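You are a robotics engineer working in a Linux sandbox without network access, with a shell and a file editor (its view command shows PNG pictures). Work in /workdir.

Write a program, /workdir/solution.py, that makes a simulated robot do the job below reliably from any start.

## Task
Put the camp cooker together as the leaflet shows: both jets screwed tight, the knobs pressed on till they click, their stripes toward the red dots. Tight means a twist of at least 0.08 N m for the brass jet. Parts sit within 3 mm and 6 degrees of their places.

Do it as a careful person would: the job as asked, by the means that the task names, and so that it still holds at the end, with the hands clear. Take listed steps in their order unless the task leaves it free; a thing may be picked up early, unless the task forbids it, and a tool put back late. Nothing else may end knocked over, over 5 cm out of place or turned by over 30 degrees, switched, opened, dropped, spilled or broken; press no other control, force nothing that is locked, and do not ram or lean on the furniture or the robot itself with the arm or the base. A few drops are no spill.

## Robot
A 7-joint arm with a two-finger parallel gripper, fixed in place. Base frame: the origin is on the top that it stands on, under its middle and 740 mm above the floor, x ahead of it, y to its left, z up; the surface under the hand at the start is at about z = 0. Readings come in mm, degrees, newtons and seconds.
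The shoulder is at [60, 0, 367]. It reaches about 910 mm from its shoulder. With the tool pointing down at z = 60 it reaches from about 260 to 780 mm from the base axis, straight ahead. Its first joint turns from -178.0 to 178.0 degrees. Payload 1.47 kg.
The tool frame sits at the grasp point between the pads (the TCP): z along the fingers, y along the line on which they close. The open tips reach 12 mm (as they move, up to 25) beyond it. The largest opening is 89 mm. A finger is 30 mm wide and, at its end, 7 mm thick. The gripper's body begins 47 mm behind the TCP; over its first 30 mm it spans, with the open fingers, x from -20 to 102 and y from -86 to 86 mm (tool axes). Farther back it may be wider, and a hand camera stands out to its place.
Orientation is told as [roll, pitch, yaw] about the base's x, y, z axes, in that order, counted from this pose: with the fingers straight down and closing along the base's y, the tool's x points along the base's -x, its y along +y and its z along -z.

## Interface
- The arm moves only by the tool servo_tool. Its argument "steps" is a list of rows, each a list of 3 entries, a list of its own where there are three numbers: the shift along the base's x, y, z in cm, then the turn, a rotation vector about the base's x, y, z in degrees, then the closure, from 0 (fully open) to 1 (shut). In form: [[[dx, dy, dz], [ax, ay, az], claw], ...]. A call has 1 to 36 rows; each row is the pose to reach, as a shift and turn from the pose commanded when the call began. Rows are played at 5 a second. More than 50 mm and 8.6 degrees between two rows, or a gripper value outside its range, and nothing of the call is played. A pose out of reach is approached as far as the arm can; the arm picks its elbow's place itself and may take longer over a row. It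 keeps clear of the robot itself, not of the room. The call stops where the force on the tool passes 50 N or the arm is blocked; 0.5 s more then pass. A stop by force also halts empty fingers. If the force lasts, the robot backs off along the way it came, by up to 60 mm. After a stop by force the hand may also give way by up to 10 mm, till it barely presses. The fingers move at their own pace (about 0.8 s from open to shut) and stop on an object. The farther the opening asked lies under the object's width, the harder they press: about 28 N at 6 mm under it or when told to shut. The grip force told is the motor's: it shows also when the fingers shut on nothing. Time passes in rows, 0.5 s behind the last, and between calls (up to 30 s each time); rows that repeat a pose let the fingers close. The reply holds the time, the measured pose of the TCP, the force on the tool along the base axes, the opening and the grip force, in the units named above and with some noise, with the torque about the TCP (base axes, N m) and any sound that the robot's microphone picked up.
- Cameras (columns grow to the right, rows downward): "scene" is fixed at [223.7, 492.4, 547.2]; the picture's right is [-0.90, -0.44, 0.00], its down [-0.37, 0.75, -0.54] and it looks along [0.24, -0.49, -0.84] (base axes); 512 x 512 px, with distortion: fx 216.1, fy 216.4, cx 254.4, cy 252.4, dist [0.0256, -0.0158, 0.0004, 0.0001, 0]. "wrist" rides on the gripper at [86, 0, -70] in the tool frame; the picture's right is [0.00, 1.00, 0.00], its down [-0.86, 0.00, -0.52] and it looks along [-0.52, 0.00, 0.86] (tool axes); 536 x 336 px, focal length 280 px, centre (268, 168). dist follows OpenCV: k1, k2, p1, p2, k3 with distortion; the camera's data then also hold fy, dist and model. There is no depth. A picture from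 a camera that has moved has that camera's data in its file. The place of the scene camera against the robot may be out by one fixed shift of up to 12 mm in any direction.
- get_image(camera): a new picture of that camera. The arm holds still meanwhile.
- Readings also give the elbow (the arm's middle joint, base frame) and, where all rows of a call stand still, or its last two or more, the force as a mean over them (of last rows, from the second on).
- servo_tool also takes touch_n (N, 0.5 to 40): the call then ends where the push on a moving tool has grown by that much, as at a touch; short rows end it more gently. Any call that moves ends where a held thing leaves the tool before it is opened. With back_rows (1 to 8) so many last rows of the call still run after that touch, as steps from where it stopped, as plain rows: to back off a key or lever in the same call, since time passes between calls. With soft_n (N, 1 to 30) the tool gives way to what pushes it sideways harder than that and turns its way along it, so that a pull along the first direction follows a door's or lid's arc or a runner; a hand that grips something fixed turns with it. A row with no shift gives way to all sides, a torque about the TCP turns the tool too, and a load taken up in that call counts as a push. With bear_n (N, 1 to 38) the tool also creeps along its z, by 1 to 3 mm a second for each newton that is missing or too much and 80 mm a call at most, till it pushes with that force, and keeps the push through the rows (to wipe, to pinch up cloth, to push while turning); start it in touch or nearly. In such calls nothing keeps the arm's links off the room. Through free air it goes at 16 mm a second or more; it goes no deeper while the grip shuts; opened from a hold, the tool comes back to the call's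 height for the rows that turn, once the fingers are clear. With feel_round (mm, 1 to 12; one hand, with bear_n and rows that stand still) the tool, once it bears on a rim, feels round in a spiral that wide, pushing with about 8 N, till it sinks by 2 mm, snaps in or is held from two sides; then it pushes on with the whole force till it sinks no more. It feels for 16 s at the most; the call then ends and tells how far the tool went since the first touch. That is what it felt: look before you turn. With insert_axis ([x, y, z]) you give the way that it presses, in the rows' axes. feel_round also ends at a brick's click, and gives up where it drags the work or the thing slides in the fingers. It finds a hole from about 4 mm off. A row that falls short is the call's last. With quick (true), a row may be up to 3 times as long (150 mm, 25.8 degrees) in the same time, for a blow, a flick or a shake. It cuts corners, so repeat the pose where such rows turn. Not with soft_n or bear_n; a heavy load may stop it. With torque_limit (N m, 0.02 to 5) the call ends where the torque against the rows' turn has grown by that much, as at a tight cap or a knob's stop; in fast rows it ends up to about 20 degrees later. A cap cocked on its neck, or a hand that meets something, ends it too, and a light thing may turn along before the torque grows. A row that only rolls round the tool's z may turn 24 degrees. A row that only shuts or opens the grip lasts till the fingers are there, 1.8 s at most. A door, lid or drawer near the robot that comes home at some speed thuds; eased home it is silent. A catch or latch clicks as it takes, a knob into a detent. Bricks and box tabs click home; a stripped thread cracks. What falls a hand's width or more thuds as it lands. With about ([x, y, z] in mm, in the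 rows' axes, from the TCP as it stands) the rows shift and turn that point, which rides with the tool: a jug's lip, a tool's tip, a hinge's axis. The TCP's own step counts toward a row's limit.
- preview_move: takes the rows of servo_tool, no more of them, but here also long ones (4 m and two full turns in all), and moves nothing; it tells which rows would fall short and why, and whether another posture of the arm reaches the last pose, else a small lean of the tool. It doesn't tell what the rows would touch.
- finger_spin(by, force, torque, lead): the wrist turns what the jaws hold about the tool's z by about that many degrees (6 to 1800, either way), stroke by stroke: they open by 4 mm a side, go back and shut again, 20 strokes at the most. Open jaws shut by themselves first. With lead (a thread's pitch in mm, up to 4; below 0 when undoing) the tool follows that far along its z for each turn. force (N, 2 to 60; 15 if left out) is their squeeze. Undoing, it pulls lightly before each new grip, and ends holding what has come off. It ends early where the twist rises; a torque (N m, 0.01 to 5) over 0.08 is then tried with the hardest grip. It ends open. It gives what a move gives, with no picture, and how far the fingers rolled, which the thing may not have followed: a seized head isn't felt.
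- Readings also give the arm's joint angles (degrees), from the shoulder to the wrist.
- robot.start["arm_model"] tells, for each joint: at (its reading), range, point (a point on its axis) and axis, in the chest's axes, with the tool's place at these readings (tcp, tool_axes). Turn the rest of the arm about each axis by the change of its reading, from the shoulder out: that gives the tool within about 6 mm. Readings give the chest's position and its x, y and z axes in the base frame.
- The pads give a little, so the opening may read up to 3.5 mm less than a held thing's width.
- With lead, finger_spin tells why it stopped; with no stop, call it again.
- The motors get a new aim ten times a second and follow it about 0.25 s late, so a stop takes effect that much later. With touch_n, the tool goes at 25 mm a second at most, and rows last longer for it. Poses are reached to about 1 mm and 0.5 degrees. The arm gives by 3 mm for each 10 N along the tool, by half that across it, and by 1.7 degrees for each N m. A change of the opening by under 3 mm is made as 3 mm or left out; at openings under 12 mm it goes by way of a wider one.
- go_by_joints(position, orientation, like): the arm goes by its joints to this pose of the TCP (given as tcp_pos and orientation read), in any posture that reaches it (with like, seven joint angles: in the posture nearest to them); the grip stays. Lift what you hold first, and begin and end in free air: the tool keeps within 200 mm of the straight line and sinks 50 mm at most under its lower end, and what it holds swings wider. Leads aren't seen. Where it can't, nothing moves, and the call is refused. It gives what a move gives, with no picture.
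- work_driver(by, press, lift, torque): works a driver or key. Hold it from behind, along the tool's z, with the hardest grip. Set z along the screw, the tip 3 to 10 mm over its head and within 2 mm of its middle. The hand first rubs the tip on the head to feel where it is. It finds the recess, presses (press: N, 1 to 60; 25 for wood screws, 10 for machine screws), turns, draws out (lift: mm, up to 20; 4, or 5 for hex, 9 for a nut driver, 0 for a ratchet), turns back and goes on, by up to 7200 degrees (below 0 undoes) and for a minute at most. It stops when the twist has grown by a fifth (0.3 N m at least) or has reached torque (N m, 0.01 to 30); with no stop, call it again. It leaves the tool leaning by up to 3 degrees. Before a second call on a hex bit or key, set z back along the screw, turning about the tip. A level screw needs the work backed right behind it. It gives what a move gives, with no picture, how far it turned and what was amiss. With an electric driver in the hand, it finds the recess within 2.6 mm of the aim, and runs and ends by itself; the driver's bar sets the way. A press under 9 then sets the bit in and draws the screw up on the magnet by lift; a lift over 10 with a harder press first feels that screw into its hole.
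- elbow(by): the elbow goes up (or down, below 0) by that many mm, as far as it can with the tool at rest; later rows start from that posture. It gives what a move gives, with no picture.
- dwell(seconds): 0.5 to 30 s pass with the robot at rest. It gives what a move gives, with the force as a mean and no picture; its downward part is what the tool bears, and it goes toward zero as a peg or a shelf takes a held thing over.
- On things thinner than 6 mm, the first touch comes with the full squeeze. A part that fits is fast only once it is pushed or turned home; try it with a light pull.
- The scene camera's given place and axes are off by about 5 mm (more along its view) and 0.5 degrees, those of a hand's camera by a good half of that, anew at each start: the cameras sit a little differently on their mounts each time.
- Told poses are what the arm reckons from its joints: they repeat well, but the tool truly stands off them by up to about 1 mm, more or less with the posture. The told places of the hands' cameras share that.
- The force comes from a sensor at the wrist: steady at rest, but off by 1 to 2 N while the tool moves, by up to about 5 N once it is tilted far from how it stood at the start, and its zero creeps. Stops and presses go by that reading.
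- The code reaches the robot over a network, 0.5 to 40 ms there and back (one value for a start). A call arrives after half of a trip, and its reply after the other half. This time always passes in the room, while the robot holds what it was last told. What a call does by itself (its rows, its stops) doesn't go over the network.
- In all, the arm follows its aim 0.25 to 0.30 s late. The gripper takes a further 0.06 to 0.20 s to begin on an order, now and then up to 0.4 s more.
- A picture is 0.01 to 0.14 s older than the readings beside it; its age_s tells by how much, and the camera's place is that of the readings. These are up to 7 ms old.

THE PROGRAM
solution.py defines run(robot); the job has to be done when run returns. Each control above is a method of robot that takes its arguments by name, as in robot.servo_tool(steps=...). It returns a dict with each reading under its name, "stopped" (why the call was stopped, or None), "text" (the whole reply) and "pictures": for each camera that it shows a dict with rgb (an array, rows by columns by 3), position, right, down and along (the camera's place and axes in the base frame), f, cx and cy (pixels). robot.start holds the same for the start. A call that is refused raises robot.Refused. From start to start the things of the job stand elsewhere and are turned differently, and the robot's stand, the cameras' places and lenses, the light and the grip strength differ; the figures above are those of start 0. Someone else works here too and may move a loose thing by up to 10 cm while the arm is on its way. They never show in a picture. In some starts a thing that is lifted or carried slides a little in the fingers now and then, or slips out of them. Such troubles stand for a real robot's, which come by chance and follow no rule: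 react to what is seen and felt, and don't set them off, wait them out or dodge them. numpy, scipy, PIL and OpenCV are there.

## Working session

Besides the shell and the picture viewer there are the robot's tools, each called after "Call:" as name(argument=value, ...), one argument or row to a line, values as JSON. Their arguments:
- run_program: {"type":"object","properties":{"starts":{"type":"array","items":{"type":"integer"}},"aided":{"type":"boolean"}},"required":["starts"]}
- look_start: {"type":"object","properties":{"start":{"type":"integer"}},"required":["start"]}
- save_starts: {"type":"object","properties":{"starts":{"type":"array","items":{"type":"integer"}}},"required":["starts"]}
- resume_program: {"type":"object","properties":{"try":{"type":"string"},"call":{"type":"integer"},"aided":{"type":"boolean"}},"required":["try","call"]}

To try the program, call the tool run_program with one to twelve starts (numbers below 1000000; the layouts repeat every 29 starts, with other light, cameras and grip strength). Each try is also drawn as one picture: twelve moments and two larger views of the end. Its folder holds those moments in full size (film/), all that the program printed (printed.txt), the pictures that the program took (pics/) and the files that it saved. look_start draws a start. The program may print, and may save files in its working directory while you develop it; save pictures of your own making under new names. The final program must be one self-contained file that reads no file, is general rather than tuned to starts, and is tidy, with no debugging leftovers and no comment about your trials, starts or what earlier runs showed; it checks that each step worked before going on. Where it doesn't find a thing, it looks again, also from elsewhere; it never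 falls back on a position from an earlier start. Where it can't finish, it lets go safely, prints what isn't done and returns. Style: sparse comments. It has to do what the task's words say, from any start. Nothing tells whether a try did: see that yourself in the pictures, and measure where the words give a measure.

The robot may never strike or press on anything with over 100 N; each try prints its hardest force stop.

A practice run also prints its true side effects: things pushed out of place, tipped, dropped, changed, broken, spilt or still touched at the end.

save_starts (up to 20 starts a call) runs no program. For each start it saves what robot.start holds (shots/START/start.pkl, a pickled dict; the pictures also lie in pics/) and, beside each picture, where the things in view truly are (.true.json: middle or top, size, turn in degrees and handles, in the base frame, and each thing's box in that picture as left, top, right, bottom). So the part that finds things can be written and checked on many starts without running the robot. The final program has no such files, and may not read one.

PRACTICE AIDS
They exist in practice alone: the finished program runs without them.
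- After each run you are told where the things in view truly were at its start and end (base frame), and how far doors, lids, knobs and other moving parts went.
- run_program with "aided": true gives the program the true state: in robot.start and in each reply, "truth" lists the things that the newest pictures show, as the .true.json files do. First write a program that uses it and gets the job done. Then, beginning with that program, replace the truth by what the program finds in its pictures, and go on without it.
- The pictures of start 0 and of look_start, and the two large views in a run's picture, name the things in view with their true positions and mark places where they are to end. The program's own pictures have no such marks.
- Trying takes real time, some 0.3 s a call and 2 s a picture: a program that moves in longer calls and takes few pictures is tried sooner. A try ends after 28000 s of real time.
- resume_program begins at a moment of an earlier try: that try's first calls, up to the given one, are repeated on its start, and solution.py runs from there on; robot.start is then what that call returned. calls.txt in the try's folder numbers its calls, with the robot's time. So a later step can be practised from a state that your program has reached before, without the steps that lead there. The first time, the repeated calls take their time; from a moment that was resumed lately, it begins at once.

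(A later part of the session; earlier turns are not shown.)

```bash
cd /workdir; wc -l src/*; ls runs | tail -12
```

```text
  231 src/a_arm.py
  157 src/b_view.py
   95 src/c_shapes.py
   61 src/d_case.py
  113 src/e_parts.py
  102 src/f_find.py
  145 src/f_stray.py
  181 src/g_room.py
  104 src/g_stray.py
  602 src/h_job.py
 1791 total
055_start38
055_start42
056_start42
057_start42
058_start40
059_start40
060_start43
060_start44
060_start45
060_start46
060_start47
060_start48
```

```bash
cd /workdir; cat src/a_arm.py src/b_view.py
```

```text
"""Assemble the camp cooker with the hand's camera and the wrist's force sensor.

Lengths are in mm and angles in degrees. A tool pose is a point, a heading (the side
that the hand's camera stands out to), a lean about the closing line, toward the camera,
and a roll to the side.
"""
from collections import namedtuple

import cv2
import numpy as np
from scipy.ndimage import gaussian_filter1d
from scipy.optimize import least_squares
from scipy.sparse import diags
from scipy.sparse.csgraph import dijkstra
from scipy.spatial.transform import Rotation

UP = np.array([0.0, 0.0, 1.0])
SHOULDER = np.array([60.0, 0.0, 367.0])
POST = np.array([-110.0, 160.0, 0.0])
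Pose = namedtuple('Pose', 'p heading lean roll', defaults=[0.0])


class Trouble(Exception):
    """A step did not work."""


class Lost(Trouble):
    """Things are not where they were seen."""


class Frame(namedtuple('Frame', 'p R')):
    """A place and its axes."""

    def place(self, points):
        return np.asarray(points, float) @ self.R.T + self.p

    def local(self, points):
        return (np.asarray(points, float) - self.p) @ self.R

    def __mul__(self, other):
        return Frame(self.place(other.p), self.R @ other.R)

    def inverse(self):
        return Frame(-self.p @ self.R, self.R.T)

    @property
    def yaw(self):
        return np.degrees(np.arctan2(self.R[1, 0], self.R[0, 0]))

    @property
    def tilt(self):
        return np.degrees(np.arccos(min(self.R[2, 2], 1.0)))


def upright(x, y, z=0.0, yaw=0.0):
    return Frame(np.array([x, y, z], float), turn('z', yaw))


def close_to(a, b, shift, swing):
    change = a.inverse() * b
    return np.linalg.norm(change.p) < shift and abs(change.yaw) < swing


def wrap(angle, period=360.0):
    return (angle + period / 2) % period - period / 2


def turn(axis, angle):
    return Rotation.from_euler(axis, angle, degrees=True).as_matrix()


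def unit(angle):
    return np.array([np.cos(np.radians(angle)), np.sin(np.radians(angle)), 0.0])


def axes(heading, lean, roll=0.0):
    return turn('ZYX', [heading, lean, roll]) @ np.diag([1.0, -1.0, -1.0])


def polar(p):
    x, y = p[0] - SHOULDER[0], p[1]
    return np.hypot(x, y), np.degrees(np.arctan2(y, x))


def from_polar(radius, bearing, z):
    return SHOULDER * [1, 1, 0] + radius * unit(bearing) + z * UP


def twist(pose):
    """The roll of the last joint that a pose needs, roughly."""
    return wrap(pose.heading - polar(pose.p)[1])


def raised(pose, dz):
    return shifted(pose, dz * UP)


def shifted(pose, way):
    return pose._replace(p=pose.p + way)


def wrist_point(pose):
    """Where the sixth joint stands when the elbow is upright."""
    z = tool_at(pose).R[:, 2]
    top = pose.p - 247 * z
    out = unit(polar(top)[1])
    out = out - z * (out @ z)
    return top - 76 * out / np.linalg.norm(out)


def strain(pose):
    """By how much a pose is too near or too far, bends the wrist back, or brings the elbow too close to the stand's post."""
    wrist, z = wrist_point(pose), tool_at(pose).R[:, 2]
    (radius, bearing), span = polar(wrist), np.linalg.norm(wrist - SHOULDER)
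    rise = np.arctan2(wrist[2] - SHOULDER[2], radius) + np.arccos(np.clip((span ** 2 - 34700) / (595 * span), -1, 1))
    elbow = from_polar(298 * np.cos(rise), bearing, SHOULDER[2] + 298 * np.sin(rise))
    tool_pitch, forearm_pitch = (np.degrees(np.arctan2(way @ unit(bearing), -way[2])) for way in (z, wrist - elbow))
    return max(0.0, 146 - radius, span - 625, (125 - np.linalg.norm((elbow - POST)[:2])) / 2, 5 * (tool_pitch - forearm_pitch - 66))


def eased(pose):
    """The pose, shifted outward or inward till the arm takes it without strain."""
    step = unit(polar(pose.p)[1]) * (3 if polar(wrist_point(pose))[0] < 380 else -3)
    for _ in range(100):
        if strain(pose) == 0:
            break
        pose = shifted(pose, step)
    return pose


def tool_at(pose):
    return Frame(pose.p, axes(*pose[1:]))


def pose_of(tool):
    return Pose(tool.p.copy(), *Rotation.from_matrix(tool.R @ np.diag([1, -1, -1])).as_euler('ZYX', degrees=True))


def straight(a, b, step):
    swing = wrap(np.subtract(b[1:], a[1:]))
    n = int(max(np.linalg.norm(b.p - a.p) / step, np.abs(swing).sum() / 8)) + 1
    return [Pose(a.p + (b.p - a.p) * t, *(a[1:] + swing * t)) for t in np.arange(1, n + 1) / n]


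class Arm:
    """Plays absolute poses, keeping track of the pose that is commanded."""

    def __init__(self, robot):
        self.robot = robot
        self.claw, self.heard = 0.0, ''
        self.read(robot.start)
        self.aim = self.tool

    def read(self, reply):
        self.tool = Frame(np.array(reply['tcp_pos'], float), turn('xyz', reply['orientation']) @ np.diag([-1.0, 1.0, -1.0]))
        self.width, self.joints = reply['width'], np.array(reply['joint angles'], float)
        self.force = np.array(reply['wrist_force'], float)
        self.heard += str(reply.get('heard', ''))
        return reply

    @property
    def pose(self):
        return pose_of(self.aim)

    def play(self, poses, **options):
        """Returns why the arm stopped, or None."""
        tools = [tool_at(pose) for pose in poses]
        for first in range(0, len(tools), 36):
            rows = [[((tool.p - self.aim.p) / 10).tolist(), Rotation.from_matrix(tool.R @ self.aim.R.T).as_rotvec(degrees=True).tolist(),
                     self.claw] for tool in tools[first:first + 36]]
            reply = self.read(self.robot.servo_tool(steps=rows, **options))
            self.aim = tools[first + len(rows) - 1]
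            if reply['stopped'] or 'out of reach' in reply['text']:
                self.aim = self.tool
                return reply['stopped'] or 'out of reach'
        return None

    def follow(self, poses):
        stopped = self.play(poses)
        if stopped:
            raise Trouble(stopped)

    def line(self, goal, step=20.0):
        self.follow(straight(self.pose, goal, step) + [goal])

    def touch(self, goal, step=2.0, force=4.0):
        """Moves toward the goal, and tells whether something was in the way."""
        return self.play(straight(self.pose, goal, step), touch_n=force) is not None

    def wipe(self, goal):
        """Moves to the goal while bearing down lightly."""
        self.play(straight(self.pose, goal, 3), bear_n=6)
        self.aim = self.tool

    def feel(self):
        """Bears down lightly and feels round for a hole; tells whether it found one."""
        rows = [[[0, 0, 0], [0, 0, 0], self.claw]] * 2
        reply = self.read(self.robot.servo_tool(steps=rows, bear_n=9, feel_round=4, insert_axis=[0, 0, -1]))
        self.aim = self.tool
        return 'sank' in (reply['stopped'] or '')

    def hop(self, pose, like=None):
        """Goes by the joints, so that the elbow ends upright."""
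        orientation = Rotation.from_matrix(tool_at(pose).R @ np.diag([-1, 1, -1])).as_euler('xyz', degrees=True)
        like = like or [polar(pose.p)[1], -20, 0, 140, 0, 50, -twist(pose)]
        reply = self.read(self.robot.go_by_joints(position=pose.p.tolist(), orientation=orientation.tolist(), like=like))
        self.aim = self.tool if reply['stopped'] else tool_at(pose)
        if reply['stopped']:
            raise Trouble(reply['stopped'])
        self.follow([pose])

    def glide(self, way, step):
        """Follows a way round the robot; the elbow sags sideways in a swing, and is set upright again."""
        rows = [row for a, b in zip([self.pose] + way, way) for row in straight(a, b, step)]
        while rows:
            swung = [abs(polar(row.p)[1] - polar(self.aim.p)[1]) > 35 for row in rows]
            count = swung.index(True) + 1 if any(swung) else len(rows)
            self.follow(rows[:count])
            rows, (first, second, third, *rest) = rows[count:], self.joints.tolist()
            if abs(third) > 14:
                self.hop(self.pose, [first + third, second, 0, *rest])

    def untangle(self):
        """Brings the arm back to its usual posture if it has left it."""
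        if abs(self.joints[2]) > 35 or abs(self.joints[4]) > 85 or self.pose.lean < -35:
            self.play(rise(self.pose, 200))
            self.hop(eased(Pose(self.tool.p * [1, 1, 0] + 240 * UP, polar(self.tool.p)[1], 0.0)))

    def jaws(self, opening):
        self.claw = float(np.clip(1 - opening / 89.0, 0, 1))
        self.play([self.pose])


# ---------------------------------------------------------------- pictures

def finger_reach(opening):
    """How far the fingertips reach beyond the TCP."""
    return np.sqrt(55.0 ** 2 - ((opening - 18) / 2) ** 2) - 30


class View:
    """One picture of the hand's camera, and what is read from it."""

    def __init__(self, picture, tool, opening):
        self.rgb = cv2.GaussianBlur(picture['rgb'].astype(np.float32), (0, 0), 0.6)
        self.rgb *= np.clip(155 / (np.percentile(self.rgb[..., 1], 90) + 1), 0.8, 6)
        R = np.column_stack([picture[k] for k in ('right', 'down', 'along')])
        self.told = Frame(np.array(picture['position'], float), Rotation.from_matrix(R).as_matrix())
        self.wrist = Frame(tool.p, np.column_stack([turn('z', polar(tool.p)[1])[:, :2], tool.R[:, 2]]))
        self.camera, self.tool, self.told_tool = self.told, tool, tool
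        self.f, self.centre = picture['f'], np.array([picture['cx'], picture['cy']]) - 0.5
        self.opening = opening
        self.correct(np.zeros(9))

    def correct(self, mount):
        """Applies the camera's shift and turn on its mount and the wrist's error, and masks the fingers."""
        self.tool, camera = (nudged(f, np.r_[0, 0, 0, mount[6:]], self.wrist) for f in (self.told_tool, self.told))
        self.camera = nudged(camera, mount[:6], camera)
        self.free = np.zeros(self.rgb.shape[:2], np.float32)
        self.free[4:-4, 4:-4] = 1
        inner, tip = self.opening / 2, finger_reach(self.opening)
        margin = 0.7 if mount.any() else 3.0
        for side in (-1, 1):
            corners = [(x * (15 + margin), side * (inner + y), tip + z) for x in (-1, 1)
                       for y, z in ((-margin, margin), (7 + margin, margin), (16 + margin, -20), (-margin, -60), (34, -60))]
            hull = cv2.convexHull(self.project(self.tool.place(corners)).round().astype(np.int32))
            cv2.fillConvexPoly(self.free, hull, 0)

    def project(self, points):
        q = self.camera.local(points)
        return q[..., :2] / np.maximum(q[..., 2:], 1.0) * self.f + self.centre

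    def on_plane(self, pixels, z):
        rays = np.insert((np.asarray(pixels) - self.centre) / self.f, 2, 1, axis=-1) @ self.camera.R.T
        return self.camera.p + rays * ((z - self.camera.p[2]) / np.minimum(rays[..., 2:], -1e-3))

    @staticmethod
    def sample(image, pixels, mode=cv2.INTER_LINEAR):
        maps = np.resize(pixels.astype(np.float32), (pixels.size // 8192 + 1, min(pixels.size // 2 + 1, 4096), 2))
        values = cv2.remap(image, maps, None, mode).reshape(-1, *image.shape[2:])
        return values[:pixels.size // 2].reshape(pixels.shape[:-1] + image.shape[2:])

    def sees(self, points):
        return self.sample(self.free, self.project(points), cv2.INTER_NEAREST) > 0

    def edges(self, rows, reach):
        """Looks across each model edge for the picture's edge: its pixel, normal and strength."""
        points, outward, along, polarity = rows[:, :3], rows[:, 3:6], rows[:, 6:9], rows[:, 9:]
        at = self.project(points)
        normal = (self.project(points + 0.1 * along) - at)[:, ::-1] * [-1, 1]
        normal /= np.linalg.norm(normal, axis=1, keepdims=True) + 1e-9
        normal *= np.where(((self.project(points + 0.1 * outward) - at) * normal).sum(1, keepdims=True) < 0, -1, 1)
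        offsets = np.arange(-reach - 1, reach + 1.01, 0.5)
        profile = self.sample(self.rgb, at[:, None] + offsets[:, None] * normal[:, None], cv2.INTER_CUBIC)
        step, offsets = profile[:, 2:] - profile[:, :-2], offsets[1:-1]
        slope = np.where(polarity == 0, np.sqrt((step ** 2).mean(2)), polarity * step.mean(2))
        peak = (slope[:, 1:-1] >= slope[:, 2:]) & (slope[:, 1:-1] > slope[:, :-2])
        merit = peak * np.sqrt(np.maximum(slope[:, 1:-1], 0)) * np.exp(-0.7 * (offsets[1:-1] / reach) ** 2)
        k = merit.argmax(1) + 1
        a, b, c = (slope[np.arange(len(k)), k + i] for i in (-1, 0, 1))
        found = at + normal * (offsets[k] + np.clip(0.25 * (a - c) / (a - 2 * b + c - 1e-6), -0.5, 0.5))[:, None]
        return found, normal, b * (merit.max(1) > 0)


def moved(rows, frame):
    return np.column_stack([frame.place(rows[:, :3]), rows[:, 3:6] @ frame.R.T, rows[:, 6:9] @ frame.R.T, rows[:, 9]])


def match(view, shape, frame, reach, masked=True):
    """The shape's points that have an edge near, their misses in pixels, the misses' gradients, and the count in view."""
    rows = moved(shape(frame.local(view.camera.p)), frame)
    rows = rows[view.sees(rows[:, :3]) | (not masked)]
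    found, normal, strength = view.edges(rows, reach)
    keep = (strength > 5) & ((view.sample(view.free, found, cv2.INTER_NEAREST) > 0) | (not masked))
    points, found, normal = rows[keep, :3], found[keep], normal[keep]
    q = view.camera.local(points)
    gradient = np.column_stack([normal, -(normal * q[:, :2]).sum(1) / q[:, 2]]) * view.f / q[:, 2:]
    return points, ((view.project(points) - found) * normal).sum(1), gradient @ view.camera.R.T, len(rows)


def lever(points, gradient, centre, R):
    """How the misses change with a shift and a turn about the centre, along the axes R."""
    return np.column_stack([gradient @ R, np.radians(np.cross(points - centre, gradient) @ R)])


def robust_step(jacobian, miss, scale, spread, taken):
    step = np.zeros(len(spread))
    stiffness = (0.3 + scale) ** 2 / np.maximum(spread, 1e-4) ** 2
    for i in range(6):
        weighted = jacobian.T / (1 + ((miss + jacobian @ step) / (scale * (3, 2, 1)[min(i, 2)])) ** 2) ** 2
        step = -np.linalg.solve(weighted @ jacobian + np.diag(stiffness), weighted @ miss + stiffness * taken)
    return step


def nudged(frame, step, pivot):
    R = Rotation.from_rotvec(pivot.R @ step[3:], degrees=True).as_matrix()
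    return Frame(pivot.p + pivot.R @ step[:3] + R @ (frame.p - pivot.p), R @ frame.R)


def agreement(shape, frame, views):
    """The share of the shape's visible edges that the pictures show where they should be."""
    found = [match(view, shape, frame, 1.5) for view in views]
    return sum((np.abs(m[1]) < 0.9).sum() for m in found) / max(sum(m[3] for m in found), 12)


def fit(shape, frame, views, spread, reaches=(5, 3, 2, 1.5, 1.5), pivot=None):
    """Moves the shape onto the pictures' edges; spread tells how free each shift and turn is."""
    pivot, taken, start = pivot or frame, np.zeros(6), frame
    for reach in reaches:
        points, miss, gradient = (np.concatenate(part) for part in list(zip(*(match(v, shape, frame, reach) for v in views)))[:3])
        centre = pivot.p + pivot.R @ taken[:3]
        taken = taken + robust_step(lever(points, gradient, centre, pivot.R), miss, reach / 3, np.array(spread, float), taken)
        frame = nudged(start, taken, pivot)
    return frame, agreement(shape, frame, views)


def calibrate(shape, frames, views):
    """Finds the camera's error on its mount, and the shape's place, from where each view alone puts the shape."""
    spread = np.array([20, 20, 0.3, 1e-3, 1e-3, 5, 3, 3, 3, 0.3, 0.3, 0.3, 0.2, 0.2, 0.7])
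    start = upright(*frames[0].p[:2], 0, frames[0].yaw)
    models = [shape(alone.local(view.camera.p))[:, :3] for view, alone in zip(views, frames)]
    models = [model[view.sees(alone.place(model))] for view, alone, model in zip(views, frames, models)]
    pixels = [view.project(alone.place(model)) for view, alone, model in zip(views, frames, models)]

    def apply(x):
        for view in views:
            view.correct(x[6:])
        return nudged(start, x[:6], start)

    def misses(x):
        frame = apply(x * spread)
        return np.concatenate([x] + [0.1 * (v.project(frame.place(m)) - u).ravel() for v, m, u in zip(views, models, pixels)])

    taken = least_squares(misses, np.zeros(15), max_nfev=8).x * spread
    for reach in (4, 4, 3, 2, 1.5, 1.5):
        frame, jacobians, offsets = apply(taken), [], []
        for view in views:
            points, miss, gradient, _ = match(view, shape, frame, reach)
            jacobians.append(np.column_stack([lever(points, gradient, frame.p, start.R),
                                              -lever(points, gradient, *view.camera),
                                              -lever(points, gradient, *view.wrist)[:, 3:]]))
            offsets.append(miss)
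            points, miss, gradient, _ = match(view, open_fingers, view.tool, reach, masked=False)
            jacobians.append(np.pad(-lever(points, gradient, *view.camera), ((0, 0), (6, 3))))
            offsets.append(miss)
        taken = taken + robust_step(np.vstack(jacobians), np.concatenate(offsets), reach / 3, spread, taken)
    frame = apply(taken)
    return upright(*frame.p[:2], 0, frame.yaw), taken[6:]
```

```bash
cd /workdir; cat src/c_shapes.py src/d_case.py
```

```text
# ---------------------------------------------------------------- shapes
# A shape maps the eye's place to rows of: point, outward, along, polarity (1: darker inside).

def circle(radius, z, count, polarity=0, at=(0, 0)):
    angles = (np.arange(count) + 0.5) * 2 * np.pi / count
    outward = np.column_stack([np.cos(angles), np.sin(angles), 0 * angles])
    return np.column_stack([outward * radius + [*at, z], outward, np.cross(UP, outward), 0 * angles + polarity])


def stroke(a, b, outward, count, polarity):
    a, b = np.array(a, float), np.array(b, float)
    points = np.linspace(a, b, count + 2)[1:-1]
    return np.column_stack([points, np.tile([*outward, *(b - a) / np.linalg.norm(b - a), polarity], (count, 1))])


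def polygon(corners, z, counts, polarity):
    points = [np.array([*c, z], float) for c in corners]
    return np.vstack([stroke(a, b, np.cross(b - a, UP) / np.linalg.norm(b - a), n, polarity)
                      for a, b, n in zip(points, points[1:] + points[:1], counts * 2)])


def rectangle(x, y, half_x, half_y, z, counts, polarity):
    return polygon([(x - half_x, y - half_y), (x + half_x, y - half_y), (x + half_x, y + half_y), (x - half_x, y + half_y)],
                   z, counts, polarity)


def outline(eye, profile, count, polarity):
    """The silhouette, from above, of a turned part with the given radii at the given heights."""
    rings = np.array([circle(radius, z, count, polarity) for radius, z in profile])
    slant = ((rings[..., :3] - eye) * rings[..., 3:6]).sum(2) / (eye[2] - rings[..., 2])
    return rings[slant.argmax(0), np.arange(count)]


def rod(eye, a, b, radius, count, polarity=1):
    a, b = np.array(a, float), np.array(b, float)
    side = np.cross(b - a, a - eye)
    side /= np.linalg.norm(side) + 1e-9
    return np.vstack([stroke(a + s * radius * side, b + s * radius * side, s * side, count, polarity) for s in (-1, 1)])


def bar(eye, a, b, half_width, height, count):
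    """The silhouette of a level bar whose top runs from a to b."""
    a, b = np.array(a, float), np.array(b, float)
    side = np.cross(b - a, UP) / np.linalg.norm(b - a)
    rows = []
    for outward in (side, -side):
        shift = outward * half_width - UP * height * ((eye - a) @ outward > half_width)
        rows.append(stroke(a + shift, b + shift, outward, count, 1))
    return np.vstack(rows)


def drum(*profile):
    return np.vstack([circle(radius, z, 24)[:, :3] for radius, z in profile])


def box(half_x, half_y, low, high):
    return np.array([(x, y, z) for x in (-half_x, half_x) for y in (-half_y, half_y) for z in (low, high)], float)


def solid(pieces, count=32):
    """The silhouette, from any side, of a part made of convex pieces that are given by their corners."""
    def shape(eye):
        sight = -eye / np.linalg.norm(eye)
        across = np.linalg.svd(sight[None])[2][1]
        plane = np.column_stack([across, np.cross(sight, across)])

        def flat(points):
            return (1000 * (points - eye) @ plane / ((points - eye) @ sight)[:, None]).astype(np.float32)

        hulls, rows = [piece[cv2.convexHull(flat(piece), returnPoints=False)[:, 0]] for piece in pieces], []
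        for hull in hulls:
            ways = np.roll(hull, -1, 0) - hull
            ends = np.cumsum([0, *np.linalg.norm(ways @ plane, axis=1)])
            share, index = np.modf(np.interp(np.linspace(0, ends[-1], count, endpoint=False), ends, np.arange(len(ends))))
            along = ways[index.astype(int)]
            points = hull[index.astype(int)] + share[:, None] * along
            outward = np.cross(along, points - eye)
            hidden = np.zeros(count, bool)
            for other in (flat(other) for other in hulls if other is not hull):
                hidden |= [cv2.pointPolygonTest(other, point, False) > 0 for point in flat(points).tolist()]
            rows.append(np.column_stack([points, *(v / np.linalg.norm(v, axis=1, keepdims=True) for v in (outward, along)),
                                         np.zeros(count)])[~hidden])
        return np.vstack(rows)
    return shape


def open_fingers(eye):
    return np.vstack([rows for s in (-1, 1) for rows in (
        stroke((-11, s * 44.3, 10.45), (12, s * 44.3, 10.45), UP, 10, 1),
        stroke((-13.8, s * 44.3, 7), (-13.8, s * 44.3, -24), (-1, 0, 0), 10, 1),
        stroke((15, s * 47.5, 10.65), (15, s * 51, 10.65), UP, 6, 1),
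        stroke((15, s * 51.9, 9), (15, s * 51.9, -3), (0, s, 0), 6, 1),
        stroke((15, s * 53, -10), (15, s * 53, -28), (0, s, 0), 6, 1))])


DECK, BURNER_Y, SPINDLE_Y, DOT_Y = 55.3, 9.1, -85.0, -62.0
SIDES = (-80.0, 80.0)
SLOTS = ((-159.9, 5.1, 90.0), (-75.9, 91.0, 0.0), (75.9, 91.0, 0.0), (159.9, 5.1, 90.0))
SLOT_TOP, RACK_FLOOR = 73.1, 6.0
CORNERS = ((41, 41), (-41, 41), (-41, -41), (41, -41))


def case_edges():
    rows = [stroke((-160, -104.4, DECK), (160, -104.4, DECK), (0, -1, 0), 24, -1)]
    for x in SIDES:
        rows += [circle(2.9, DECK, 12, 1, (x, DOT_Y)), circle(8, DECK, 16, 1, (x, SPINDLE_Y)),
                 polygon([(x - 30.6, -90.75), (x - 21.2, -90.75), (x - 25.9, -76)], DECK, [3, 4, 4], 1),
                 polygon([(x + 23.3, -89.8), (x + 28.5, -89.8), (x + 25.9, -81.5)], DECK, [2, 3, 3], 1)]
        rows += [circle(5.1, 63.1, 10, 1, (x + dx, BURNER_Y + dy)) for dx, dy in CORNERS]
    for x, y, yaw in SLOTS:
        rows.append(moved(rectangle(0, 0, 71, 2.9, SLOT_TOP, [16, 2], 1), upright(x, y, 0, yaw)))
    return np.vstack(rows)


CASE_EDGES = case_edges()


def case_shape(eye):
    return CASE_EDGES


def marks(view):
    """The spots of a picture that are redder or bluer than their surroundings, as places on the deck."""
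    logs = np.log(view.rgb + 8)
    red, green, blue = (logs - cv2.medianBlur((logs * 35).astype(np.uint8), 21) / 35).transpose(2, 0, 1)
    spots = []
    for tint in (red - np.maximum(green, blue), blue - red):
        _, _, stats, centres = cv2.connectedComponentsWithStats(((tint > 0.25) * view.free).astype(np.uint8))
        places = view.on_plane(centres[1:], DECK)
        area = stats[1:, 4] * (np.linalg.norm(places - view.camera.p, axis=1) / view.f) ** 2
        spots.append(places[(stats[1:, 4] >= 2) & (area > 5) & (area < 200)])
    return spots


def case_guesses(view):
    """Frames that fit a red dot with a blue flame mark at the right distance."""
    (dots, flames), flame = marks(view), np.array([-25.9, -85.8 - DOT_Y, 0])
    for dot in dots[:100]:
        for way in flames - dot:
            if abs(np.linalg.norm(way) - np.linalg.norm(flame)) < 3.5:
                yaw = np.degrees(np.arctan2(way[1], way[0]) - np.arctan2(flame[1], flame[0]))
                yield from (upright(*(dot - turn('z', yaw) @ [x, DOT_Y, 0])[:2], 0, yaw) for x in SIDES)


def find_case(views, guesses=()):
    """The best fit of the cooker in any of the views, and the share of its edges that show."""
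    best = None, 0.0
    for view in views:
        for guess in (*guesses, *case_guesses(view)):
            frame, _ = fit(case_shape, guess, [view], (10, 10, 4, 0.3, 0.3, 5), (10, 8, 6, 4, 3, 2, 1.5))
            merit = (np.abs(match(view, case_shape, frame, 1.5)[1]) < 0.9).sum() / len(CASE_EDGES)
            if merit > best[1]:
                best = frame, merit
    return best
```

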